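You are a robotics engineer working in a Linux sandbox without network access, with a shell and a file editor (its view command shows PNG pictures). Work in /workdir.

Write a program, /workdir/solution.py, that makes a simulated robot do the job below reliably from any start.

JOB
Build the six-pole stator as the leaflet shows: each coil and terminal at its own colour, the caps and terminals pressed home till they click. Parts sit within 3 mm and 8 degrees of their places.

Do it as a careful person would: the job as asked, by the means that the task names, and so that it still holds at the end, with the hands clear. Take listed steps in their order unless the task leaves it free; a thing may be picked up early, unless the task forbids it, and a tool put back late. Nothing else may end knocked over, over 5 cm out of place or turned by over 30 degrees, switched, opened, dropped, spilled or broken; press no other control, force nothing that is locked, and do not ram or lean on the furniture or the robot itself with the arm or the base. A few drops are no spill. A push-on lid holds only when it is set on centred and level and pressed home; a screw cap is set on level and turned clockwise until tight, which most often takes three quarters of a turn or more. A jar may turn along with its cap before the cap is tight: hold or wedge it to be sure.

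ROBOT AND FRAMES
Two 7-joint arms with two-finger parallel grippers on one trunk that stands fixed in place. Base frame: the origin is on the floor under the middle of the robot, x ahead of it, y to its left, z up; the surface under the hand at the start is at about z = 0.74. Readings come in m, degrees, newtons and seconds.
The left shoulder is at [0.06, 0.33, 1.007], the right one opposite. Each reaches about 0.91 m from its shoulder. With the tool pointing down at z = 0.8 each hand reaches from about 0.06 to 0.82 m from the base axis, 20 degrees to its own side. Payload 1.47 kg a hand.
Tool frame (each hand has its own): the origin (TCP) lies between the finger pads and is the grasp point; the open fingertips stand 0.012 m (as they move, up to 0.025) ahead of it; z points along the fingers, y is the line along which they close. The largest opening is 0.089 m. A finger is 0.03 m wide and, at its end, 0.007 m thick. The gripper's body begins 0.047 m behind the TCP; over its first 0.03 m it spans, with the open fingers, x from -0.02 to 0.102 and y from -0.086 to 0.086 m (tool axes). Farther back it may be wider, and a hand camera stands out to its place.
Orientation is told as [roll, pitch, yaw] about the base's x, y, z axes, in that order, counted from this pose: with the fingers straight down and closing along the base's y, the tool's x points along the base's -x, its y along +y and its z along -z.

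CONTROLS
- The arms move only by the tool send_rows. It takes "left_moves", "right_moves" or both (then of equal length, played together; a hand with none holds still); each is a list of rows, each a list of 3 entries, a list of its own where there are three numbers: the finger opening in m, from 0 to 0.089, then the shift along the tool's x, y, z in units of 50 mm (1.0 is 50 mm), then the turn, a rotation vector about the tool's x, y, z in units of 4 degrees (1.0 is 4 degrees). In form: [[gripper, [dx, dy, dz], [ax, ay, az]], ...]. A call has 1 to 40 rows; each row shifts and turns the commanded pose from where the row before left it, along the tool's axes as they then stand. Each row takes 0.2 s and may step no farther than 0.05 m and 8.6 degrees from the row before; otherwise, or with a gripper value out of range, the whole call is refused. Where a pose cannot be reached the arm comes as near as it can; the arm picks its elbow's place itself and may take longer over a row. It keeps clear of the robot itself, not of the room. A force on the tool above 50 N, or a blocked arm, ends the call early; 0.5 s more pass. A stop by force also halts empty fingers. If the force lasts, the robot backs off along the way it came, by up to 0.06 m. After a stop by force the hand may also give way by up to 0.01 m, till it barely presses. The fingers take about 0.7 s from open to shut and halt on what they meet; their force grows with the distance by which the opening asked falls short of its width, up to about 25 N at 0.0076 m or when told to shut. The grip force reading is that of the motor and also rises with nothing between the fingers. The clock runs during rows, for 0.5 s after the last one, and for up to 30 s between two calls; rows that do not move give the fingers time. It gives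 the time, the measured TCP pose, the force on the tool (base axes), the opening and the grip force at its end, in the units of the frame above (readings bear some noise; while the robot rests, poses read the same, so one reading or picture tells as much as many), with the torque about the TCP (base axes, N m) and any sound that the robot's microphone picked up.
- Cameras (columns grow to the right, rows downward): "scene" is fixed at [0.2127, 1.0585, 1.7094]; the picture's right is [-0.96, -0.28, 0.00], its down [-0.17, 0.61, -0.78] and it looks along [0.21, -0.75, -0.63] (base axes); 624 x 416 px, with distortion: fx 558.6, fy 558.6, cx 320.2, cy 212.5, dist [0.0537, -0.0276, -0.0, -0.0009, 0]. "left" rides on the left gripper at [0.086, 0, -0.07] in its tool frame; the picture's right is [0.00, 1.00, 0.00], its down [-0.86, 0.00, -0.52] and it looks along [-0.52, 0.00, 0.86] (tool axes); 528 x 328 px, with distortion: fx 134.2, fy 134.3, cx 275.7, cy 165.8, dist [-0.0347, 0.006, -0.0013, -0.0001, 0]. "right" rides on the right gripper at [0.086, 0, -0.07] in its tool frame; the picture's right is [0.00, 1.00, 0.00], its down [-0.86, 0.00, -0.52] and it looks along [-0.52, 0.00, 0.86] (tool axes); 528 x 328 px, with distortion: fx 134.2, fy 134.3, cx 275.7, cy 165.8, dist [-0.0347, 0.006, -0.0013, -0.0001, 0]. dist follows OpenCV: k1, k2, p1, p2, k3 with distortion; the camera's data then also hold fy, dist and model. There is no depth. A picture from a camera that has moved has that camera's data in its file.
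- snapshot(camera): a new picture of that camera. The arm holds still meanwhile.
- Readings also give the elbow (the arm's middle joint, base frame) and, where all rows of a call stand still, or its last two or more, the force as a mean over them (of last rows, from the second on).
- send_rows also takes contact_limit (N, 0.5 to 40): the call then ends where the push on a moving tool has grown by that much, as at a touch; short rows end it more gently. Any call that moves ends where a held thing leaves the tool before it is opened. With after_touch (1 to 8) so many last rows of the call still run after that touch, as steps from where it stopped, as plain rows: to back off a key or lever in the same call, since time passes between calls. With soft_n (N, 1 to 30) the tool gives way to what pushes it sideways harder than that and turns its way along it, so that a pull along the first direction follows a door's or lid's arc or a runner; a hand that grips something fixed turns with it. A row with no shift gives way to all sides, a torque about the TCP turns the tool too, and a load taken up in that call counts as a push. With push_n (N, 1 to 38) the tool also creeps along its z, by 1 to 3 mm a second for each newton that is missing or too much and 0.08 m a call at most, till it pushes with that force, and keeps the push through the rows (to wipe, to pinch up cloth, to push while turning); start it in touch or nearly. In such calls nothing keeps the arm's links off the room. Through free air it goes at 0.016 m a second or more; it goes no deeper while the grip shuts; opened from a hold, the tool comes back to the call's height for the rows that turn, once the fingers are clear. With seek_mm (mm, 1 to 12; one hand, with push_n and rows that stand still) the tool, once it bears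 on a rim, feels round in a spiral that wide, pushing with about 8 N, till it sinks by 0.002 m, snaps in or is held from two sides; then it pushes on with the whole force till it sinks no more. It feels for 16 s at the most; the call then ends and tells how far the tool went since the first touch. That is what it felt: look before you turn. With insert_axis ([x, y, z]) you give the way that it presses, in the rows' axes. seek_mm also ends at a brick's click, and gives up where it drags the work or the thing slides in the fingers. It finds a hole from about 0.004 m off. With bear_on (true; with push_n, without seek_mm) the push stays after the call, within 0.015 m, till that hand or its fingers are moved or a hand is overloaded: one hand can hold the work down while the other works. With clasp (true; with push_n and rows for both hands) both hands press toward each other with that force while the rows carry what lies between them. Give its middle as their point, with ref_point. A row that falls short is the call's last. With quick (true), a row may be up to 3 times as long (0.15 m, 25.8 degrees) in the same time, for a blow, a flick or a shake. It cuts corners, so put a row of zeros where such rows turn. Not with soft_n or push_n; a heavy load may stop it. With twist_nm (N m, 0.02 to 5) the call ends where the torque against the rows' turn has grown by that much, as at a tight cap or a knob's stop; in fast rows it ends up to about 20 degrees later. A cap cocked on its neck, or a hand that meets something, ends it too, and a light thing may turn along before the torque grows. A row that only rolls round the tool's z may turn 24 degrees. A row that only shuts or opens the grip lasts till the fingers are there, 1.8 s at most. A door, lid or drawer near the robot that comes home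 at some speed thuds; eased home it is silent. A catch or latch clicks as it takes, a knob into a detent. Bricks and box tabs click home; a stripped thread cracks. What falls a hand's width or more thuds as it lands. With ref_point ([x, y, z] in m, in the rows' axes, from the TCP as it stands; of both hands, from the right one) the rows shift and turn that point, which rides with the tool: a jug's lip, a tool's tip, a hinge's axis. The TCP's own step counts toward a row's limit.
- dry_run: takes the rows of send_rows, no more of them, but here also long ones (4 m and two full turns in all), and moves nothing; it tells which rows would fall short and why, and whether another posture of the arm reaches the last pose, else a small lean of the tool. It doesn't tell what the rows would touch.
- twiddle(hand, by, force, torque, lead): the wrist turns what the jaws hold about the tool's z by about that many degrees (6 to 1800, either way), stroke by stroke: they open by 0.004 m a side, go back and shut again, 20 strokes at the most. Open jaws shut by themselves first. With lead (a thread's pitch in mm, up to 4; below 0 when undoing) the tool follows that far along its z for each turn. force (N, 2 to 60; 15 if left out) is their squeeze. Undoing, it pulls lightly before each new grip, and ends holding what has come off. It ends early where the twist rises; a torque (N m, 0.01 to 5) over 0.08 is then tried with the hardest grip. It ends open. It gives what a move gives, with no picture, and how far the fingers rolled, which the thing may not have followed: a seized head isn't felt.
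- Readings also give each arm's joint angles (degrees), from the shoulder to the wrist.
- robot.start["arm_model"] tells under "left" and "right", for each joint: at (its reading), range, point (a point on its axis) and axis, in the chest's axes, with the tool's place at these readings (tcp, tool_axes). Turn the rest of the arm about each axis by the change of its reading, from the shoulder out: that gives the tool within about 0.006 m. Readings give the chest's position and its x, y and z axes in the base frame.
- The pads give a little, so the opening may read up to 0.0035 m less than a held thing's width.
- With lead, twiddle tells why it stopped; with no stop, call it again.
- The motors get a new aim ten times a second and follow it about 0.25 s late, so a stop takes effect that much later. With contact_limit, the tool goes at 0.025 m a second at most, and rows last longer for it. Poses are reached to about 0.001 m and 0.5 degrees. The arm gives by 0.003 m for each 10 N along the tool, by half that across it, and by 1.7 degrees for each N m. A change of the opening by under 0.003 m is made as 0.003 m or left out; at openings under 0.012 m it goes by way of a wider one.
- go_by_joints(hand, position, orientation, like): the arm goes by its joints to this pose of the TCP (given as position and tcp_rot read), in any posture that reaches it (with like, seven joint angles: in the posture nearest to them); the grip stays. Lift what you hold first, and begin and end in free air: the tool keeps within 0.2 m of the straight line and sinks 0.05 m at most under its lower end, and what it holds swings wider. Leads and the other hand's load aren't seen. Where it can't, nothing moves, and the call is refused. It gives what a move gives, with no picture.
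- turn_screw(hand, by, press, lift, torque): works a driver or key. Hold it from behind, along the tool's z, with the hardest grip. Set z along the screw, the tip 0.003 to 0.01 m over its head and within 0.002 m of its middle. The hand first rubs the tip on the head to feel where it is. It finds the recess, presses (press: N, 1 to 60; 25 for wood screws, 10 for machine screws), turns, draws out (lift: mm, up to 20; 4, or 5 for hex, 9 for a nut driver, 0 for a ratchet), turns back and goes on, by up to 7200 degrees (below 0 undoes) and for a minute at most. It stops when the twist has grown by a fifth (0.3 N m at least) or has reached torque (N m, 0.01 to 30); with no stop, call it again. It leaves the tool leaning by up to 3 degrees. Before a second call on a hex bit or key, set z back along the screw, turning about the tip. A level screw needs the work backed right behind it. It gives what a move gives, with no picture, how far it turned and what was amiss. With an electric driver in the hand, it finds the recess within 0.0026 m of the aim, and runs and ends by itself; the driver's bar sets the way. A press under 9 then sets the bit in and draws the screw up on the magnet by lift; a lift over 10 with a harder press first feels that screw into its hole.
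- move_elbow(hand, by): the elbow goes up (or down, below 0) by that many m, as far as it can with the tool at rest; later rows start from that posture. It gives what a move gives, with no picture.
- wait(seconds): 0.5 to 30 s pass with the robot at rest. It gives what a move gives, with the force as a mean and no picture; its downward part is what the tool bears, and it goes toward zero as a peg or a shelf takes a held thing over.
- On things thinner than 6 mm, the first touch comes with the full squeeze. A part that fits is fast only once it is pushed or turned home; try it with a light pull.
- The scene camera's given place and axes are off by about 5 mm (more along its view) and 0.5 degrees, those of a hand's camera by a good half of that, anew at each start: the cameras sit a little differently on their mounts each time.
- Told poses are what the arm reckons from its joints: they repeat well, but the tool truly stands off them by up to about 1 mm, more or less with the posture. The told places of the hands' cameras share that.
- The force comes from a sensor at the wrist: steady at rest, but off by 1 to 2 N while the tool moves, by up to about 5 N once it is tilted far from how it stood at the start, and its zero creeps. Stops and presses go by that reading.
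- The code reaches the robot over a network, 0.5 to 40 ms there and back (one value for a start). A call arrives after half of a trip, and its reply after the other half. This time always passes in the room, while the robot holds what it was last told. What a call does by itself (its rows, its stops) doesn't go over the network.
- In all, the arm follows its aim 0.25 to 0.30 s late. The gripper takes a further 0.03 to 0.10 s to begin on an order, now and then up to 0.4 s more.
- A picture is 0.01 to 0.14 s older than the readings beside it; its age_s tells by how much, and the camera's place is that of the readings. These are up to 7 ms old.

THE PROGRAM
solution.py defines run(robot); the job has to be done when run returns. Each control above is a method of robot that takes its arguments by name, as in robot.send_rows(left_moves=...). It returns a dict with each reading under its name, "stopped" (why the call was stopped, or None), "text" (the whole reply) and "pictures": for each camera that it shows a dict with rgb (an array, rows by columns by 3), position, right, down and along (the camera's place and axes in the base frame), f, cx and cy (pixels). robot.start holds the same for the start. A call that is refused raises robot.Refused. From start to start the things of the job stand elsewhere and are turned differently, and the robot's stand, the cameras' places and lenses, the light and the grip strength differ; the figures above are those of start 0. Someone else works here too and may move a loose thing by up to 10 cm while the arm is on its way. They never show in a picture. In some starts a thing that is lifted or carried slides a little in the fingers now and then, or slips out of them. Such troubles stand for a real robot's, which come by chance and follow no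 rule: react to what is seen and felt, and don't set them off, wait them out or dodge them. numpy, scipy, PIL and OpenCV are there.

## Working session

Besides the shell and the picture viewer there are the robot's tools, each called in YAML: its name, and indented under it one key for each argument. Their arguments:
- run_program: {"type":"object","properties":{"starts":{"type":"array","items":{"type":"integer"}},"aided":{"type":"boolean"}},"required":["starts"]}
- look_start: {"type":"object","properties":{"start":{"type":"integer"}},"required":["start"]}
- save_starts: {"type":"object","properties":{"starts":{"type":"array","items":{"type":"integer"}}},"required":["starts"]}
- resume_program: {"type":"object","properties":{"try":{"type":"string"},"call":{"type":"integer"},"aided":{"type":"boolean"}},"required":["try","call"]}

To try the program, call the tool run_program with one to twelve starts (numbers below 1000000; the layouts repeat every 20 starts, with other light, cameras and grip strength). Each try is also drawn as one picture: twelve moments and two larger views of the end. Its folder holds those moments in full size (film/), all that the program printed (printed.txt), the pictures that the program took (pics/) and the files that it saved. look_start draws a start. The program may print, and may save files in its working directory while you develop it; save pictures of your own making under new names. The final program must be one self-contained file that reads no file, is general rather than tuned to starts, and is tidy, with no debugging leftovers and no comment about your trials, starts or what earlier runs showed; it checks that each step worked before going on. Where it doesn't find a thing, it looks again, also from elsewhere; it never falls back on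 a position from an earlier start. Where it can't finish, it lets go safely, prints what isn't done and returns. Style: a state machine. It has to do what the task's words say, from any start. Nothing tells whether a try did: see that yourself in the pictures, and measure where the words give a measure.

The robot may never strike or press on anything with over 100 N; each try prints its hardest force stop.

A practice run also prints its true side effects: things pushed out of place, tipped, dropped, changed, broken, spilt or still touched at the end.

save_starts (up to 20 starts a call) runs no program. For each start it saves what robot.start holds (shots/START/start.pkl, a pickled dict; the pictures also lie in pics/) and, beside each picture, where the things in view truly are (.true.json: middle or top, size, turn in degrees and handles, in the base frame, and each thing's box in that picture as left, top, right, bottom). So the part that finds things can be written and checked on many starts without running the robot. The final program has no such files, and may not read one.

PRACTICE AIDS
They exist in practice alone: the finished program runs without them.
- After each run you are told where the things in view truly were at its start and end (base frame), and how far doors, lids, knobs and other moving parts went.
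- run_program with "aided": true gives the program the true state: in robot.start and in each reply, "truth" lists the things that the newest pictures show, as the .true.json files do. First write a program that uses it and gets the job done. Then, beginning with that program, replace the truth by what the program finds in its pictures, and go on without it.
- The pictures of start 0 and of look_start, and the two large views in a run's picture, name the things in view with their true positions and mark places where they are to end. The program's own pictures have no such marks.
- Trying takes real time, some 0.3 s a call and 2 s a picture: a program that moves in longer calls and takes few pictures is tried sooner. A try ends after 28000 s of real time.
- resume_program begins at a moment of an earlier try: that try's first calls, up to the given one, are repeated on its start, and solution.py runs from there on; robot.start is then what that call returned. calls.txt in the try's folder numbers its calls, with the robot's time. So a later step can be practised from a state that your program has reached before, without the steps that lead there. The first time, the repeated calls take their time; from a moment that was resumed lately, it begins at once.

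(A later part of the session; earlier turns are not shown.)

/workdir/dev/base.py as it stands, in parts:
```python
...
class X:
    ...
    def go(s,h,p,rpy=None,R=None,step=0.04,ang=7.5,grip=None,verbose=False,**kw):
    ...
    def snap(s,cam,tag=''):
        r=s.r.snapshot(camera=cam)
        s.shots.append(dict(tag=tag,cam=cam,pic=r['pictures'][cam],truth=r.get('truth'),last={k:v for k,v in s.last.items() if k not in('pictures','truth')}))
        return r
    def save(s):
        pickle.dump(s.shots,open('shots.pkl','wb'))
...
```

View /tmp/a.png

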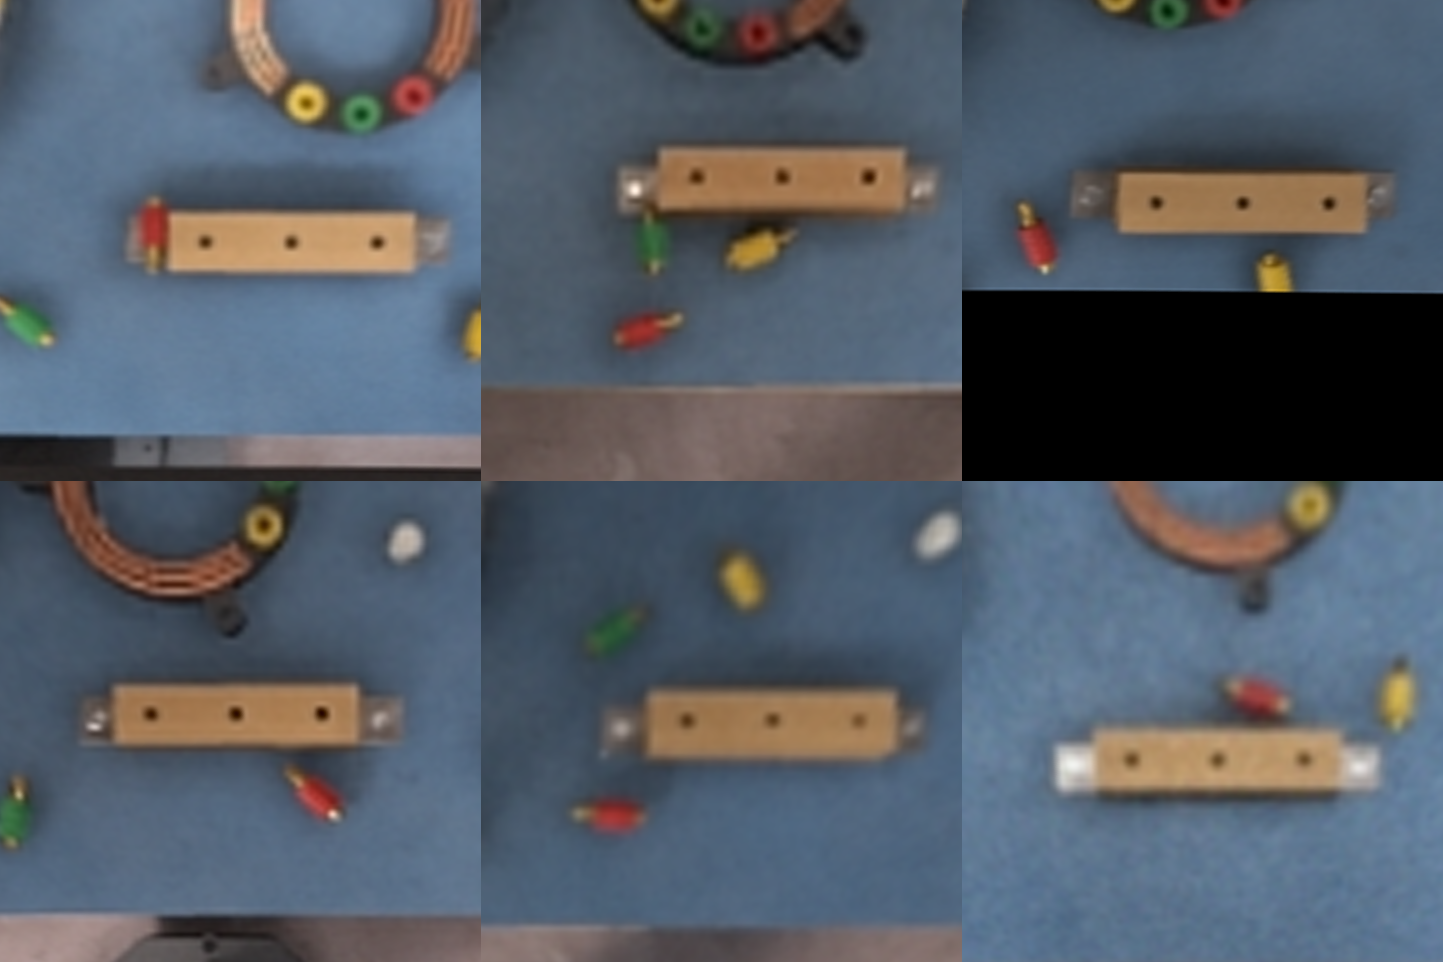

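```bash
cd /workdir && cat > dev/e3.py <<'E'
def run(robot):
    x=X(robot); h='right'
    def show(tag):
        L=x.last; print(tag,L['time'],np.round(np.array(L[h+'_position'])*1e3,1),L[h+'_tcp_rot'],L[h+'_contact_force'],L[h+'_width'],L[h+'_finger_force'],L['stopped'],L[h+'_joint angles'])
    def step(d,a=(0,0,0),n=1,pad=0,**kw):
        x.last=robot.send_rows(right_moves=[[x.grip[h],list(np.array(d)/50/n),list(np.array(a)/4/n)]]*n+[[x.grip[h],[0,0,0],[0,0,0]]]*pad,**kw); show(f'step {d} {a}')
    x.go(h,[0.62,-0.33,0.85],[0,0,0]); show('go')
    for i in range(3): step([0,0,0])
    x.last=robot.wait(seconds=1); show('wait')
    for i in range(5): step([0.3,0,0])
    for i in range(5): step([-0.3,0,0])
    for i in range(4): step([0,0.3,0])
    for i in range(4): step([0,-0.3,0])
    for i in range(2): step([0,0,10]); step([0,0,-10])
    step([0,0,10],pad=3); step([0,0,-10],pad=3)
    for i in range(3): step([0,0,0],[0.2,0,0])
    for i in range(3): step([0,0,0],[0,0,0.3])
    for g in (0.089,0.06,0.04,0.03,0.02,0.012,0.0):
        x.grip[h]=g
        x.go(h,[0.62,-0.33,0.775],[0,0,0]); step([0,0,0],pad=2); x.snap(h,'F')
        step([0,0,30],n=15,contact_limit=3)
        if g==0.089: print(x.last['text'])
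        x.last=robot.wait(seconds=0.5); show('wait')
        x.go(h,[0.62,-0.33,0.775],[0,0,0])
    step([0,0,20],n=4,contact_limit=3); step([0,0,0],n=5,push_n=20); print(x.last['text'])
    step([0,0,0])
    x.go(h,[0.62,-0.33,0.80],[0,0,0])
    r=robot.dry_run(right_moves=[[0.05,[-4,0,0],[0,0,0]],[0.05,[0,0,0],[0,0,-30]]]); print(r)
    r=robot.dry_run(right_moves=[[0.05,[-1,0,0],[0,0,0]],[0.05,[0,0,0],[0,0,30]]]); print(r)
    r=robot.dry_run(right_moves=[[0.05,[0,0,0],[0,0,-30]]]); print(r)
    x.last=robot.go_by_joints(hand='right',position=[0.5,-0.3,0.9],orientation=[0,0,120]); print(x.last['text'])
    x.last=robot.move_elbow(hand='right',by=0.1); print(x.last['text'])
    x.save()
E
cat dev/base.py dev/e3.py > solution.py
```

```text
(no output)
```

run_program:
  starts: [1]
  aided: true

```text
start 1: the program ran to its end; ended at 82 s after 86 calls; force stops 0; side effects: none; picture: runs/005_start1/film.png
truly, at the start (base frame, m): yellow-topped pole coil middle [0.292, 0.081, 0.774], turned 46.0 degrees; green-topped pole coil middle [0.371, 0.246, 0.774], turned 108.0 degrees; red-topped pole coil middle [0.299, 0.354, 0.774], turned -151.0 degrees; yellow-topped pole coil middle [0.438, 0.111, 0.774], turned -124.0 degrees; green-topped pole coil middle [0.339, 0.16, 0.774], turned 13.0 degrees; red-topped pole coil middle [0.439, 0.353, 0.774], turned 53.0 degrees; cream pole wedge middle [0.48, 0.204, 0.774], turned 137.0 degrees; cream pole wedge middle [0.289, -0.079, 0.774], turned -19.0 degrees; cream pole wedge middle [0.342, 0.025, 0.774], turned 80.0 degrees; cream pole wedge middle [0.643, 0.364, 0.774], turned 112.0 degrees; cream pole wedge middle [0.494, 0.154, 0.774], turned 27.0 degrees; cream pole wedge middle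 [0.622, 0.088, 0.774], turned -127.0 degrees; black connection ring middle [0.506, -0.232, 0.747], turned -100.0 degrees; white push cap middle [0.444, -0.391, 0.747], turned 79.0 degrees; white push cap middle [0.391, -0.388, 0.747], turned 162.0 degrees; white push cap middle [0.522, -0.358, 0.747], turned -175.0 degrees
truly, at the end (base frame, m): yellow-topped pole coil middle [0.292, 0.081, 0.774], turned 46.0 degrees; green-topped pole coil middle [0.371, 0.246, 0.774], turned 108.0 degrees; red-topped pole coil middle [0.299, 0.354, 0.774], turned -151.0 degrees; yellow-topped pole coil middle [0.438, 0.111, 0.774], turned -124.0 degrees; green-topped pole coil middle [0.339, 0.16, 0.774], turned 13.0 degrees; red-topped pole coil middle [0.439, 0.353, 0.774], turned 53.0 degrees; cream pole wedge middle [0.48, 0.204, 0.774], turned 137.0 degrees; cream pole wedge middle [0.289, -0.079, 0.774], turned -19.0 degrees; cream pole wedge middle [0.342, 0.025, 0.774], turned 80.0 degrees; cream pole wedge middle [0.643, 0.364, 0.774], turned 112.0 degrees; cream pole wedge middle [0.494, 0.154, 0.774], turned 27.0 degrees; cream pole wedge middle [0.622, 0.088, 0.774], turned -127.0 degrees; black connection ring middle [0.506, -0.232, 0.747], turned -100.0 degrees; white push cap middle [0.444, -0.391, 0.747], turned 79.0 degrees; white push cap middle [0.391, -0.388, 0.747], turned 162.0 degrees; white push cap middle [0.522, -0.358, 0.747], turned -175.0 degrees
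'cream pole wedge', 'centre': [0.643, 0.364, 0.774], 'size': [0.02, 0.027, 0.068], 'yaw': 112.0, 'tilt': 0, 'foot_top_z': [0.74, 0.807]}, {'name': 'cream pole wedge', 'centre': [0.494, 0.154, 0.774], 'size': [0.02, 0.027, 0.068], 'yaw': 27.0, 'tilt': 0, 'foot_top_z': [0.74, 0.807]}, {'name': 'cream pole wedge', 'centre': [0.622, 0.088, 0.774], 'size': [0.02, 0.027, 0.068], 'yaw': -127.0, 'tilt': 0, 'foot_top_z': [0.74, 0.807]}, {'name': 'black connection ring', 'centre': [0.506, -0.232, 0.747], 'size': [0.157, 0.144, 0.014], 'yaw': -100.0, 'tilt': 0, 'foot_top_z': [0.74, 0.754]}, {'name': 'white push cap', 'centre': [0.444, -0.391, 0.747], 'size': [0.015, 0.015, 0.015], 'yaw': 79.0, 'tilt': 0, 'foot_top_z': [0.74, 0.755]}, {'name': 'white push cap', 'centre': [0.391, -0.388, 0.747], 'size': [0.015, 0.015, 0.015], 'yaw': 162.0, 'tilt': 0, 'foot_top_z': [0.74, 0.755]}, {'name': 'white push cap', 'centre': [0.522, -0.358, 0.747], 'size': [0.015, 0.015, 0.015], 'yaw': -175.0, 'tilt': 0, 'foot_top_z': [0.74, 0.755]}], 'pictures': {}}
time: 80.7
left_position: [0.4431, 0.1338, 1.012]
left_tcp_rot: [0.0, 0.0, 0.0]
left_contact_force: [-0.2, 0.0, -0.1]
left_wrist_torque: [-0.02, -0.02, 0.0]
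left_width: 0.0888
left_finger_force: 0.1
left_joint angles: [41.1, -9.2, -13.1, 119.2, -2.2, 69.7, -151.0]
left_elbow: [0.0701, 0.337, 1.3039]
right_position: [0.5, -0.3002, 0.8998]
right_tcp_rot: [-0.2, 0.0, 119.9]
right_contact_force: [0.5, 0.2, 0.0]
right_wrist_torque: [-0.05, 0.07, 0.0]
right_width: 0.0
right_finger_force: 22.0
right_joint angles: [41.5, -0.9, -37.6, 129.5, -0.6, 51.0, 64.4]
right_elbow: [0.109, -0.329, 1.3011]
chest position: [-0.0, -0.0, 1.007]
chest axes: [[1.0, 0.0, 0.0], [0.0, 1.0, 0.0], [0.0, 0.0, 1.0]]
time: 81.5
left_position: [0.4431, 0.1337, 1.012]
left_tcp_rot: [0.0, 0.0, 0.0]
left_contact_force: [0.0, 0.1, -0.3]
left_wrist_torque: [-0.03, 0.01, 0.0]
left_width: 0.0888
left_finger_force: 0.0
left_joint angles: [41.1, -9.2, -13.1, 119.2, -2.2, 69.7, -151.0]
left_elbow: [0.0709, 0.3372, 1.3042]
right_position: [0.5001, -0.3001, 0.8999]
right_tcp_rot: [-0.2, 0.0, 120.0]
right_contact_force: [0.1, 0.1, 0.0]
right_wrist_torque: [-0.03, 0.01, 0.0]
right_width: 0.0
right_finger_force: 22.8
right_joint angles: [41.6, -0.9, -37.6, 129.5, -0.7, 51.0, 64.4]
right_elbow: [0.109, -0.329, 1.3011]
right hand out of reach, approached as far as the arm can: row 1
chest position: [-0.0, -0.0, 1.007]
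chest axes: [[1.0, 0.0, 0.0], [0.0, 1.0, 0.0], [0.0, 0.0, 1.0]]
```

```bash
cd /workdir; grep -v -E "^(left|chest)" runs/005_start1/printed.txt | cut -c1-600
```

```text
right goal [ 0.62 -0.33  0.85] at [0.6211, -0.3303, 0.8506] [-0.1, 0.1, 0.2] F [0.1, 0.4, 0.3] w 0.0888 None t 2.4 []
go 2.4 [ 621.1 -330.3  850.6] [-0.1, 0.1, 0.2] [0.1, 0.4, 0.3] 0.0888 0.0 None [130.7, -42.1, -119.2, 101.6, -41.5, 62.1, -153.9]
step [0, 0, 0] (0, 0, 0) 3.1 [ 620.7 -330.7  850.1] [-0.1, -0.1, 0.1] [0.0, 0.1, 0.1] 0.0888 0.1 None [130.5, -42.0, -119.2, 101.9, -41.6, 61.8, -153.8]
step [0, 0, 0] (0, 0, 0) 3.9 [ 620.7 -330.7  850.1] [-0.1, -0.1, 0.1] [0.1, 0.1, 0.0] 0.0888 0.0 None [130.5, -42.0, -119.2, 101.9, -41.6, 61.8, -153.8]
step [0, 0, 0] (0, 0, 0) 4.6 [ 620.7 -330.6  850.1] [-0.1, -0.1, 0.1] [0.2, 0.1, 0.2] 0.0888 0.0 None [130.5, -42.0, -119.2, 101.9, -41.6, 61.8, -153.8]
wait 6.1 [ 620.7 -330.6  850.1] [-0.1, -0.1, 0.1] [-0.1, 0.5, 0.1] 0.0888 0.0 None [130.5, -42.0, -119.2, 101.9, -41.6, 61.8, -153.8]
step [0.3, 0, 0] (0, 0, 0) 6.9 [ 620.7 -330.7  850.1] [-0.1, -0.1, 0.1] [0.2, 0.4, 0.3] 0.0888 0.0 None [130.5, -42.0, -119.2, 101.9, -41.6, 61.8, -153.8]
step [0.3, 0, 0] (0, 0, 0) 7.6 [ 619.9 -330.5  850.2] [-0.1, -0.1, 0.1] [0.0, 0.4, 0.0] 0.0888 0.2 None [130.3, -41.8, -119.1, 102.2, -41.6, 61.7, -153.7]
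step [0.3, 0, 0] (0, 0, 0) 8.4 [ 619.8 -330.6  850.2] [-0.1, -0.1, 0.1] [0.0, 0.2, 0.2] 0.0888 0.0 None [130.3, -41.8, -119.1, 102.2, -41.6, 61.7, -153.7]
step [0.3, 0, 0] (0, 0, 0) 9.1 [ 619.8 -330.6  850.2] [-0.1, -0.1, 0.1] [0.2, 0.0, 0.2] 0.0888 0.0 None [130.3, -41.8, -119.1, 102.2, -41.6, 61.7, -153.7]
step [0.3, 0, 0] (0, 0, 0) 9.9 [ 619.8 -330.5  850.2] [-0.1, -0.1, 0.1] [0.2, 0.2, 0.0] 0.0888 0.0 None [130.3, -41.8, -119.1, 102.2, -41.6, 61.7, -153.7]
step [-0.3, 0, 0] (0, 0, 0) 10.6 [ 619.8 -330.6  850.2] [-0.1, -0.1, 0.1] [0.1, 0.2, -0.1] 0.0888 0.2 None [130.3, -41.8, -119.1, 102.2, -41.6, 61.7, -153.7]
step [-0.3, 0, 0] (0, 0, 0) 11.4 [ 619.8 -330.5  850.2] [-0.1, -0.1, 0.1] [0.0, -0.1, 0.0] 0.0888 0.1 None [130.3, -41.8, -119.1, 102.2, -41.6, 61.7, -153.7]
step [-0.3, 0, 0] (0, 0, 0) 12.1 [ 619.8 -330.6  850.2] [-0.1, -0.1, 0.1] [0.1, 0.2, 0.1] 0.0888 0.0 None [130.3, -41.8, -119.1, 102.2, -41.6, 61.7, -153.7]
step [-0.3, 0, 0] (0, 0, 0) 12.9 [ 620.7 -330.5  850. ] [-0.1, 0.0, 0.1] [-0.2, 0.0, 0.1] 0.0888 0.1 None [130.5, -42.0, -119.2, 101.9, -41.7, 61.8, -153.7]
step [-0.3, 0, 0] (0, 0, 0) 13.6 [ 620.6 -330.4  850.1] [-0.1, -0.1, 0.1] [0.0, 0.0, 0.0] 0.0888 0.1 None [130.5, -42.0, -119.1, 101.9, -41.7, 61.8, -153.7]
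step [0, 0.3, 0] (0, 0, 0) 14.3 [ 620.6 -330.5  850.1] [-0.1, -0.1, 0.1] [0.3, -0.1, 0.1] 0.0888 0.0 None [130.5, -42.0, -119.1, 101.9, -41.7, 61.8, -153.7]
step [0, 0.3, 0] (0, 0, 0) 15.1 [ 620.7 -330.5  850.1] [-0.1, -0.1, 0.1] [0.1, 0.1, -0.1] 0.0888 0.0 None [130.5, -42.0, -119.1, 101.9, -41.7, 61.8, -153.7]
step [0, 0.3, 0] (0, 0, 0) 15.8 [ 620.8 -329.2  850.2] [-0.1, -0.1, 0.1] [-0.2, -0.2, -0.1] 0.0888 0.0 None [130.6, -42.0, -119.1, 101.9, -41.7, 61.8, -153.6]
step [0, 0.3, 0] (0, 0, 0) 16.6 [ 620.8 -329.3  850.1] [-0.1, -0.1, 0.1] [0.3, 0.0, -0.1] 0.0888 0.0 None [130.6, -42.0, -119.1, 101.9, -41.7, 61.8, -153.6]
step [0, -0.3, 0] (0, 0, 0) 17.3 [ 620.8 -329.3  850.2] [-0.1, -0.1, 0.1] [0.0, -0.1, 0.0] 0.0888 0.1 None [130.6, -42.0, -119.1, 101.9, -41.7, 61.8, -153.6]
step [0, -0.3, 0] (0, 0, 0) 18.1 [ 620.8 -329.3  850.2] [-0.1, -0.1, 0.1] [0.2, -0.3, -0.1] 0.0888 0.0 None [130.6, -42.0, -119.1, 101.9, -41.7, 61.8, -153.6]
step [0, -0.3, 0] (0, 0, 0) 18.8 [ 620.7 -330.7  850. ] [-0.1, -0.1, 0.1] [-0.1, 0.0, 0.1] 0.0888 0.1 None [130.5, -42.0, -119.1, 101.9, -41.7, 61.8, -153.7]
step [0, -0.3, 0] (0, 0, 0) 19.6 [ 620.7 -330.6  849.9] [-0.1, -0.1, 0.1] [0.3, 0.0, 0.1] 0.0888 0.0 None [130.5, -42.0, -119.1, 101.9, -41.7, 61.8, -153.7]
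step [0, 0, 10] (0, 0, 0) 20.3 [ 621.2 -330.6  840.3] [-0.1, -0.1, 0.1] [0.1, -0.1, 0.1] 0.0888 0.1 None [130.9, -43.0, -119.8, 102.2, -42.7, 60.9, -153.2]
step [0, 0, -10] (0, 0, 0) 21.1 [ 620.6 -330.5  849.3] [-0.1, 0.0, 0.1] [0.0, -0.2, -0.3] 0.0888 0.1 None [130.4, -42.3, -118.9, 101.9, -42.1, 61.9, -153.5]
step [0, 0, 10] (0, 0, 0) 21.8 [ 620.4 -330.1  839.8] [-0.1, 0.0, 0.1] [0.1, 0.2, 0.1] 0.0888 0.1 None [131.3, -42.4, -120.6, 102.4, -42.0, 60.4, -153.5]
step [0, 0, -10] (0, 0, 0) 22.6 [ 621.  -330.3  850. ] [-0.1, -0.1, 0.1] [0.2, 0.3, -0.1] 0.0888 0.0 None [130.8, -41.7, -119.6, 101.9, -41.3, 61.6, -153.9]
step [0, 0, 10] (0, 0, 0) 23.9 [ 620.4 -330.8  840.5] [-0.1, -0.1, 0.1] [0.2, 0.3, 0.1] 0.0888 0.1 None [131.0, -42.6, -120.2, 102.4, -42.3, 60.7, -153.4]
step [0, 0, -10] (0, 0, 0) 25.3 [ 620.5 -330.7  849.6] [-0.1, -0.1, 0.1] [0.7, 0.0, 0.0] 0.0888 0.2 None [130.5, -41.9, -119.2, 102.0, -41.6, 61.7, -153.7]
step [0, 0, 0] [0.2, 0, 0] 26.0 [ 620.5 -330.7  849.6] [-0.1, -0.1, 0.1] [0.3, 0.0, 0.0] 0.0888 0.1 None [130.5, -41.9, -119.2, 102.0, -41.6, 61.7, -153.7]
step [0, 0, 0] [0.2, 0, 0] 26.8 [ 620.4 -330.4  849.6] [-0.6, -0.1, 0.1] [0.3, 0.3, -0.1] 0.0888 0.0 None [130.8, -41.8, -119.4, 102.0, -41.9, 61.8, -153.4]
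step [0, 0, 0] [0.2, 0, 0] 27.5 [ 620.5 -330.6  849.6] [-0.6, -0.1, 0.1] [0.3, 0.2, 0.0] 0.0888 0.1 None [130.8, -41.8, -119.4, 102.0, -41.9, 61.8, -153.4]
step [0, 0, 0] [0, 0, 0.3] 28.3 [ 620.4 -330.6  849.5] [-0.6, -0.1, -0.4] [0.0, 0.0, -0.5] 0.0888 0.0 None [130.9, -41.8, -119.5, 102.0, -41.9, 61.8, -152.9]
step [0, 0, 0] [0, 0, 0.3] 29.0 [ 620.5 -330.6  849.6] [-0.6, -0.1, -0.4] [0.0, 0.1, 0.1] 0.0888 0.0 None [130.9, -41.7, -119.5, 102.0, -41.9, 61.8, -153.0]
step [0, 0, 0] [0, 0, 0.3] 29.8 [ 620.4 -330.6  849.5] [-0.6, -0.1, -0.9] [0.1, 0.1, -0.2] 0.0888 0.0 None [130.9, -41.7, -119.5, 102.0, -41.8, 61.8, -152.5]
right goal [ 0.62  -0.33   0.775] at [0.62, -0.3302, 0.7753] [0.1, 0.2, -0.1] F [0.0, -0.1, 0.4] w 0.0888 None t 30.9 []
step [0, 0, 0] (0, 0, 0) 32.0 [ 620.2 -330.   775.8] [0.1, 0.1, -0.1] [0.4, 0.0, 0.2] 0.0888 0.0 None [134.2, -48.4, -125.7, 103.4, -48.0, 54.7, -150.2]
step [0, 0, 30] (0, 0, 0) 35.2 [ 620.2 -330.5  752.6] [0.0, 0.1, -0.1] [-0.3, 0.0, -0.1] 0.0888 0.0 stopped in row 13 (right hand): the force on the tool changed by as much as was asked; the commanded pose now lies on the row's line, as far along as the tool got [135.3, -50.9, -127.4, 103.2, -50.5, 53.0, -148.9]
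time: 35.2
right_position: [0.6202, -0.3305, 0.7526]
right_tcp_rot: [0.0, 0.1, -0.1]
right_contact_force: [-0.3, 0.0, -0.1]
right_wrist_torque: [-0.01, -0.02, 0.0]
right_width: 0.0888
right_finger_force: 0.0
right_joint angles: [135.3, -50.9, -127.4, 103.2, -50.5, 53.0, -148.9]
right_elbow: [0.2649, -0.475, 1.1671]
right joints allow a turn about the tool's z of: [260.0, -30.0]
stopped in row 13 (right hand): the force on the tool changed by as much as was asked; the commanded pose now lies on the row's line, as far along as the tool got
wait 36.2 [ 620.3 -330.5  752.6] [0.1, 0.1, -0.1] [-0.3, 0.2, 0.2] 0.0888 0.4 None [135.2, -50.9, -127.4, 103.2, -50.4, 53.0, -149.0]
right goal [ 0.62  -0.33   0.775] at [0.6196, -0.3295, 0.7753] [0.1, 0.1, 0.0] F [0.1, 0.0, -0.3] w 0.0888 None t 37.0 []
right goal [ 0.62  -0.33   0.775] at [0.6207, -0.3308, 0.7744] [0.1, 0.1, -0.1] F [0.2, -0.1, 0.1] w 0.06 None t 37.7 []
step [0, 0, 0] (0, 0, 0) 38.9 [ 620.8 -330.5  774.6] [0.1, 0.1, 0.0] [0.4, 0.2, 0.1] 0.06 0.0 None [133.8, -49.2, -125.0, 103.2, -48.9, 55.1, -149.8]
step [0, 0, 30] (0, 0, 0) 41.1 [ 621.1 -330.2  761.6] [0.1, 0.1, 0.0] [0.0, 0.5, 0.2] 0.06 0.0 stopped in row 8 (right hand): the force on the tool changed by as much as was asked; the commanded pose now lies on the row's line, as far along as the tool got [134.4, -50.6, -126.0, 103.1, -50.3, 54.1, -149.1]
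wait 42.1 [ 621.1 -330.3  761.6] [0.1, 0.1, 0.0] [-0.1, 0.4, 0.3] 0.06 0.2 None [134.4, -50.6, -126.0, 103.1, -50.3, 54.1, -149.1]
right goal [ 0.62  -0.33   0.775] at [0.6188, -0.3307, 0.7743] [-0.5, -0.4, -0.1] F [0.3, -0.1, -0.5] w 0.06 None t 42.9 []
right goal [ 0.62  -0.33   0.775] at [0.6203, -0.3292, 0.7755] [0.1, 0.1, 0.0] F [0.1, 0.3, 0.0] w 0.04 None t 44.1 []
step [0, 0, 0] (0, 0, 0) 45.3 [ 620.3 -329.3  775.5] [0.1, 0.1, 0.0] [0.1, 0.4, -0.2] 0.04 0.2 None [133.5, -49.3, -124.4, 103.3, -49.3, 55.4, -149.5]
step [0, 0, 30] (0, 0, 0) 47.3 [ 620.  -329.3  764.6] [0.0, 0.1, -0.1] [-0.2, 0.3, 0.0] 0.04 0.3 stopped in row 8 (right hand): the force on the tool changed by as much as was asked; the commanded pose now lies on the row's line, as far along as the tool got [133.9, -50.5, -125.2, 103.3, -50.6, 54.6, -148.8]
wait 48.3 [ 620.1 -329.3  764.6] [0.1, 0.1, -0.1] [-0.2, 0.0, 0.0] 0.04 0.2 None [133.9, -50.5, -125.2, 103.3, -50.6, 54.6, -148.8]
right goal [ 0.62  -0.33   0.775] at [0.6201, -0.33, 0.775] [0.1, 0.1, 0.5] F [0.1, 0.1, -0.2] w 0.04 None t 49.1 []
right goal [ 0.62  -0.33   0.775] at [0.6202, -0.3301, 0.775] [0.1, 0.1, -0.1] F [-0.1, 0.6, -0.2] w 0.03 None t 49.8 []
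step [0, 0, 0] (0, 0, 0) 51.0 [ 620.2 -330.1  775.1] [0.1, 0.1, 0.0] [0.1, 0.3, -0.2] 0.03 0.1 None [133.2, -49.7, -124.1, 103.2, -49.8, 55.7, -149.3]
step [0, 0, 30] (0, 0, 0) 52.9 [ 620.5 -329.9  765.4] [0.0, 0.1, -0.1] [0.3, 0.1, 0.3] 0.03 0.1 stopped in row 7 (right hand): the force on the tool changed by as much as was asked; the commanded pose now lies on the row's line, as far along as the tool got [133.6, -50.8, -124.8, 103.1, -50.9, 55.0, -148.7]
wait 53.9 [ 620.6 -329.9  765.4] [0.1, 0.1, 0.0] [0.0, 0.1, 0.2] 0.03 0.0 None [133.6, -50.8, -124.8, 103.1, -50.9, 55.0, -148.8]
right goal [ 0.62  -0.33   0.775] at [0.6189, -0.3301, 0.7745] [0.1, 0.1, -0.1] F [0.1, 0.4, -0.4] w 0.03 None t 54.7 []
right goal [ 0.62  -0.33   0.775] at [0.6209, -0.3296, 0.7749] [-0.3, -0.3, 0.0] F [-0.2, 0.0, -0.2] w 0.0199 None t 55.4 []
step [0, 0, 0] (0, 0, 0) 56.6 [ 621.2 -329.6  775. ] [-0.1, -0.2, -0.1] [0.3, 0.0, 0.0] 0.0199 0.1 None [133.1, -50.0, -123.8, 103.2, -50.5, 55.7, -148.7]
step [0, 0, 30] (0, 0, 0) 58.5 [ 621.  -330.   765.7] [-0.1, -0.1, -0.1] [0.3, 0.4, 0.2] 0.0199 0.0 stopped in row 7 (right hand): the force on the tool changed by as much as was asked; the commanded pose now lies on the row's line, as far along as the tool got [133.5, -51.0, -124.4, 103.1, -51.5, 55.1, -148.3]
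wait 59.5 [ 620.9 -329.9  765.7] [-0.1, -0.2, -0.1] [0.2, 0.0, 0.1] 0.0199 0.1 None [133.5, -51.0, -124.5, 103.2, -51.6, 55.0, -148.2]
right goal [ 0.62  -0.33   0.775] at [0.6191, -0.3301, 0.7747] [-0.1, -0.2, -0.1] F [0.1, -0.1, -0.1] w 0.0199 None t 60.3 []
right goal [ 0.62  -0.33   0.775] at [0.6209, -0.3294, 0.7757] [-0.2, 0.3, -0.1] F [0.0, 0.2, -0.4] w 0.012 None t 61.0 []
step [0, 0, 0] (0, 0, 0) 62.2 [ 620.8 -329.4  775.6] [-0.1, 0.3, -0.1] [0.1, 0.2, -0.3] 0.012 0.0 None [133.1, -50.4, -123.4, 102.8, -50.6, 56.6, -148.7]
step [0, 0, 30] (0, 0, 0) 64.1 [ 620.9 -329.5  765.5] [-0.1, 0.3, -0.1] [-0.1, 0.2, 0.4] 0.012 0.0 stopped in row 7 (right hand): the force on the tool changed by as much as was asked; the commanded pose now lies on the row's line, as far along as the tool got [133.4, -51.4, -124.1, 102.7, -51.6, 55.9, -148.2]
wait 65.1 [ 620.9 -329.5  765.5] [-0.1, 0.3, -0.1] [-0.1, -0.1, -0.1] 0.012 0.0 None [133.5, -51.4, -124.1, 102.7, -51.7, 55.9, -148.2]
right goal [ 0.62  -0.33   0.775] at [0.6201, -0.3298, 0.7754] [-0.1, -0.2, 0.4] F [-0.2, 0.2, 0.1] w 0.012 None t 65.9 []
right goal [ 0.62  -0.33   0.775] at [0.6201, -0.33, 0.7752] [-0.1, -0.2, -0.1] F [0.2, 0.1, -0.1] w 0.0 None t 66.6 []
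step [0, 0, 0] (0, 0, 0) 67.8 [ 620.2 -329.9  775.2] [-0.1, -0.2, -0.1] [0.1, 0.2, -0.3] 0.0 22.7 None [132.5, -50.4, -123.0, 103.4, -51.3, 56.1, -148.3]
step [0, 0, 30] (0, 0, 0) 69.7 [ 619.8 -331.   764.8] [0.4, -0.1, -0.2] [0.0, 0.2, 0.3] 0.0 22.6 stopped in row 7 (right hand): the force on the tool changed by as much as was asked; the commanded pose now lies on the row's line, as far along as the tool got [132.5, -51.6, -123.6, 103.4, -52.1, 55.2, -148.1]
wait 70.7 [ 619.8 -330.9  764.8] [0.3, -0.1, -0.2] [0.1, 0.3, 0.3] 0.0 22.8 None [132.5, -51.6, -123.6, 103.4, -52.1, 55.2, -148.1]
right goal [ 0.62  -0.33   0.775] at [0.6195, -0.3293, 0.7749] [-0.2, 0.3, -0.2] F [0.2, 0.1, -0.4] w 0.0 None t 71.4 []
step [0, 0, 20] (0, 0, 0) 72.7 [ 619.2 -329.6  764.8] [-0.2, 0.4, -0.2] [0.0, 0.1, 0.1] 0.0 22.8 stopped in row 4 (right hand): the force on the tool changed by as much as was asked; the commanded pose now lies on the row's line, as far along as the tool got [132.8, -51.9, -123.3, 103.0, -52.5, 56.3, -147.7]
step [0, 0, 0] (0, 0, 0) 74.3 [ 619.4 -329.4  764.6] [-0.3, 0.1, -0.2] [-10.6, -2.6, 19.4] 0.0 22.6 None [132.8, -52.0, -123.3, 103.0, -53.0, 56.2, -147.4]
time: 74.3
right_position: [0.6194, -0.3294, 0.7646]
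right_tcp_rot: [-0.3, 0.1, -0.2]
right_contact_force: [-10.6, -2.6, 19.4]
right_mean force: [-10.27, -2.33, 17.31]
right_wrist_torque: [-0.1, 0.06, 0.0]
right_width: 0.0
right_finger_force: 22.6
right_joint angles: [132.8, -52.0, -123.3, 103.0, -53.0, 56.2, -147.4]
right_elbow: [0.2609, -0.4829, 1.1639]
right joints allow a turn about the tool's z of: [290.0, -30.0]
step [0, 0, 0] (0, 0, 0) 75.0 [ 619.4 -329.4  764.6] [-0.3, 0.1, -0.2] [-10.6, -2.8, 19.5] 0.0 22.4 None [132.8, -52.0, -123.3, 103.0, -53.0, 56.2, -147.4]
right goal [ 0.62 -0.33  0.8 ] at [0.6204, -0.3306, 0.7904] [0.2, 0.0, 0.3] F [0.2, 0.2, -0.4] w 0.0 None t 75.8 []
{'stopped': None, 'text': 'right hand would fall short: row 1, 2 (row 1: joint 1, 7 at its end (1 is at the shoulder); short by 0.037 m and 0.0 degrees; no clear posture reaches the last pose from here; it does with the tool turned by [15.0, -26.0, 0.0] degrees about the base axes)', 'right hand would fall short': 'row 1, 2 (row 1: joint 1, 7 at its end (1 is at the shoulder); short by 0.037 m and 0.0 degrees; no clear posture reaches the last pose from here; it does with the tool turned by [15.0, -26.0, 0.0] degrees about the base axes)', 'truth': [{'name': 'yellow-topped pole coil', 'centre'
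{'stopped': None, 'text': 'every row is in reach', 'every row is in reach': '', 'truth': [{'name': 'yellow-topped pole coil', 'centre': [0.292, 0.081, 0.774], 'size': [0.037, 0.034, 0.068], 'yaw': 46.0, 'tilt': 0, 'foot_top_z': [0.74, 0.808]}, {'name': 'green-topped pole coil', 'centre': [0.371, 0.246, 0.774], 'size': [0.037, 0.034, 0.068], 'yaw': 108.0, 'tilt': 0, 'foot_top_z': [0.74, 0.808]}, {'name': 'red-topped pole coil', 'centre': [0.299, 0.354, 0.774], 'size': [0.037, 0.034, 0.068], 'yaw': -151.0, 'tilt': 0, 'foot_top_z': [0.74, 0.808]}, {'name': 'yellow-topped pole coil', 'centre': [0.
{'stopped': None, 'text': 'right hand would fall short: row 1 (row 1: joint 7 at its end (1 is at the shoulder); short by 0.0 m and 83.0 degrees; another posture of the arm reaches the last pose)', 'right hand would fall short': 'row 1 (row 1: joint 7 at its end (1 is at the shoulder); short by 0.0 m and 83.0 degrees; another posture of the arm reaches the last pose)', 'truth': [{'name': 'yellow-topped pole coil', 'centre': [0.292, 0.081, 0.774], 'size': [0.037, 0.034, 0.068], 'yaw': 46.0, 'tilt': 0, 'foot_top_z': [0.74, 0.808]}, {'name': 'green-topped pole coil', 'centre': [0.371, 0.246, 0.77
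time: 80.7
right_position: [0.5, -0.3002, 0.8998]
right_tcp_rot: [-0.2, 0.0, 119.9]
right_contact_force: [0.5, 0.2, 0.0]
right_wrist_torque: [-0.05, 0.07, 0.0]
right_width: 0.0
right_finger_force: 22.0
right_joint angles: [41.5, -0.9, -37.6, 129.5, -0.6, 51.0, 64.4]
right_elbow: [0.109, -0.329, 1.3011]
time: 81.5
right_position: [0.5001, -0.3001, 0.8999]
right_tcp_rot: [-0.2, 0.0, 120.0]
right_contact_force: [0.1, 0.1, 0.0]
right_wrist_torque: [-0.03, 0.01, 0.0]
right_width: 0.0
right_finger_force: 22.8
right_joint angles: [41.6, -0.9, -37.6, 129.5, -0.7, 51.0, 64.4]
right_elbow: [0.109, -0.329, 1.3011]
right hand out of reach, approached as far as the arm can: row 1
```

```bash
cd /workdir; ls; ls dev runs; cat dev/base.py; cat dev/geo.py
```

```text
dev
pics
runs
shots
solution.py
start0
dev:
ba.py
ba4.pkl
base.py
e1.py
e2.py
e3.py
fit.py
geo.py
mont.py

runs:
002_start1
003_start1
004_start1
005_start1
import numpy as np, pickle, time
from scipy.spatial.transform import Rotation as Rot
R0=np.diag([-1.,1.,-1.])
def rpy2R(r): return Rot.from_euler('xyz',r,degrees=True).as_matrix()@R0
def R2rpy(R): return Rot.from_matrix(R@R0.T).as_euler('xyz',degrees=True)
class X:
    def __init__(s,robot):
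        s.r=robot; s.last=robot.start; s.n=0; s.shots=[]
        s.grip={'left':0.089,'right':0.089}
    def pose(s,h):
        return np.array(s.last[h+'_position']),rpy2R(s.last[h+'_tcp_rot'])
    def rows(s,h,p,R,step=0.04,ang=7.5,grip=None):
        p0,Ra=s.pose(h)
        if grip is not None: s.grip[h]=grip
        rv=Rot.from_matrix(Ra.T@R).as_rotvec()
        n=int(max(1,np.ceil(np.linalg.norm(p-p0)/step),np.ceil(np.degrees(np.linalg.norm(rv))/ang)))
        out=[]
        for i in range(n):
            Ri=Ra@Rot.from_rotvec(rv*i/n).as_matrix()
            out.append([s.grip[h],list(Ri.T@(p-p0)/n/0.05),list(np.degrees(rv)/n/4)])
        return out
    def go(s,h,p,rpy=None,R=None,step=0.04,ang=7.5,grip=None,verbose=False,**kw):
        if R is None: R=rpy2R(rpy)
        rows=s.rows(h,np.array(p,float),R,step,ang,grip)
        for i in range(0,len(rows),40):
            t=time.time()
            s.last=s.r.send_rows(**{h+'_moves':rows[i:i+40]},**kw)
        L=s.last
        print(h,'goal',np.round(p,4),'at',L[h+'_position'],L[h+'_tcp_rot'],'F',L[h+'_contact_force'],'w',L[h+'_width'],L['stopped'],'t',L['time'],list(L.get('pictures',{})))
        if verbose: print(L['text'])
        return L
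    def snap(s,cam,tag=''):
        r=s.r.snapshot(camera=cam)
        s.shots.append(dict(tag=tag,cam=cam,pic=r['pictures'][cam],truth=r.get('truth'),last={k:v for k,v in s.last.items() if k not in('pictures','truth')}))
        return r
    def save(s):
        pickle.dump(s.shots,open('shots.pkl','wb'))
    def yaw_of(s,h):
        return s.yaw.get(h,0.0) if hasattr(s,'yaw') else 0.0
    def goy(s,h,p,yaw,pitch=0,**kw):
        """tool down, unwrapped yaw"""
        if not hasattr(s,'yaw'): s.yaw={}
        y0=s.yaw_of(h); p0,_=s.pose(h); p=np.array(p,float)
        n=int(max(1,np.ceil(abs(yaw-y0)/150)))
        for i in range(1,n+1):
            L=s.go(h,p0+(p-p0)*i/n,[0,pitch*i/n,y0+(yaw-y0)*i/n],**kw)
        s.yaw[h]=yaw
        return L
    def settle(s,h):
        s.last=s.r.send_rows(**{h+'_moves':[[s.grip[h],[0,0,0],[0,0,0]]]*2})
    def view(s,h,c,yaw,z,back=0.02,tag=''):
        d=np.array([np.cos(np.radians(yaw)),np.sin(np.radians(yaw))])
        s.goy(h,[*(np.array(c)+d*back),z],yaw); s.settle(h)
        return s.snap(h,tag)
import numpy as np, cv2, pickle
from scipy.spatial.transform import Rotation as Rot
from scipy.optimize import least_squares
from scipy import ndimage as ndi
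class Cam:
    def __init__(s,pic,corr=None):
        s.pic=pic; s.rgb=pic['rgb']
        R=np.array([pic['right'],pic['down'],pic['along']],float).T
        u,_,vt=np.linalg.svd(R); s.R=u@vt; s.p=np.array(pic['position'],float)
        if corr is not None:
            s.p=s.p+s.R@corr[:3]; s.R=s.R@Rot.from_rotvec(corr[3:6]).as_matrix()
        s.f=np.array([pic['f'],pic.get('fy',pic['f'])]); s.c=np.array([pic['cx'],pic['cy']],float); s.d=np.array(pic.get('dist',np.zeros(5)),float)
        if corr is not None and len(corr)>6:
            s.f=s.f*(1+corr[6]); s.c=s.c+corr[7:9]
    def dis(s,x,y):
        k1,k2,p1,p2,k3=s.d; r2=x*x+y*y; g=1+r2*(k1+r2*(k2+r2*k3))
        return x*g+2*p1*x*y+p2*(r2+2*x*x), y*g+p1*(r2+2*y*y)+2*p2*x*y
    def proj(s,P):
        Q=(np.asarray(P)-s.p)@s.R; z=np.maximum(Q[...,2],1e-4)
        return np.stack(s.dis(Q[...,0]/z,Q[...,1]/z),-1)*s.f+s.c
    def ray(s,uv):
        t=(np.asarray(uv,float)-s.c)/s.f; q=t.copy()
        for i in range(12):
            q=q+t-np.stack(s.dis(q[...,0],q[...,1]),-1)
        return np.concatenate([q,np.ones(q.shape[:-1]+(1,))],-1)@s.R.T
    def hit(s,uv,z):
        d=s.ray(uv); return s.p+d*((z-s.p[2])/d[...,2])[...,None]
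    def ortho(s,c,z,half,res,yaw=0):
        g=np.arange(-half,half+1e-9,res); X,Y=np.meshgrid(g,-g); a=np.radians(yaw)
        P=np.stack([c[0]+X*np.cos(a)-Y*np.sin(a),c[1]+X*np.sin(a)+Y*np.cos(a),np.full_like(X,z)],-1)
        uv=s.proj(P).astype(np.float32)
        return cv2.remap(s.rgb,uv[...,0],uv[...,1],cv2.INTER_CUBIC),P
def grid(im,half,res,step=0.005,scale=1):
    im=im.copy(); n=im.shape[0]
    k=int(half/step)
    for i in range(-k,k+1):
        p=int(round((half+i*step)/res))
        for j in range(-k,k+1):
            q=int(round((half+j*step)/res))
            cv2.circle(im,(p,q),2 if (i%2==0 and j%2==0) else 1,(0,255,255) if i and j else (255,255,255),-1)
    return im
```

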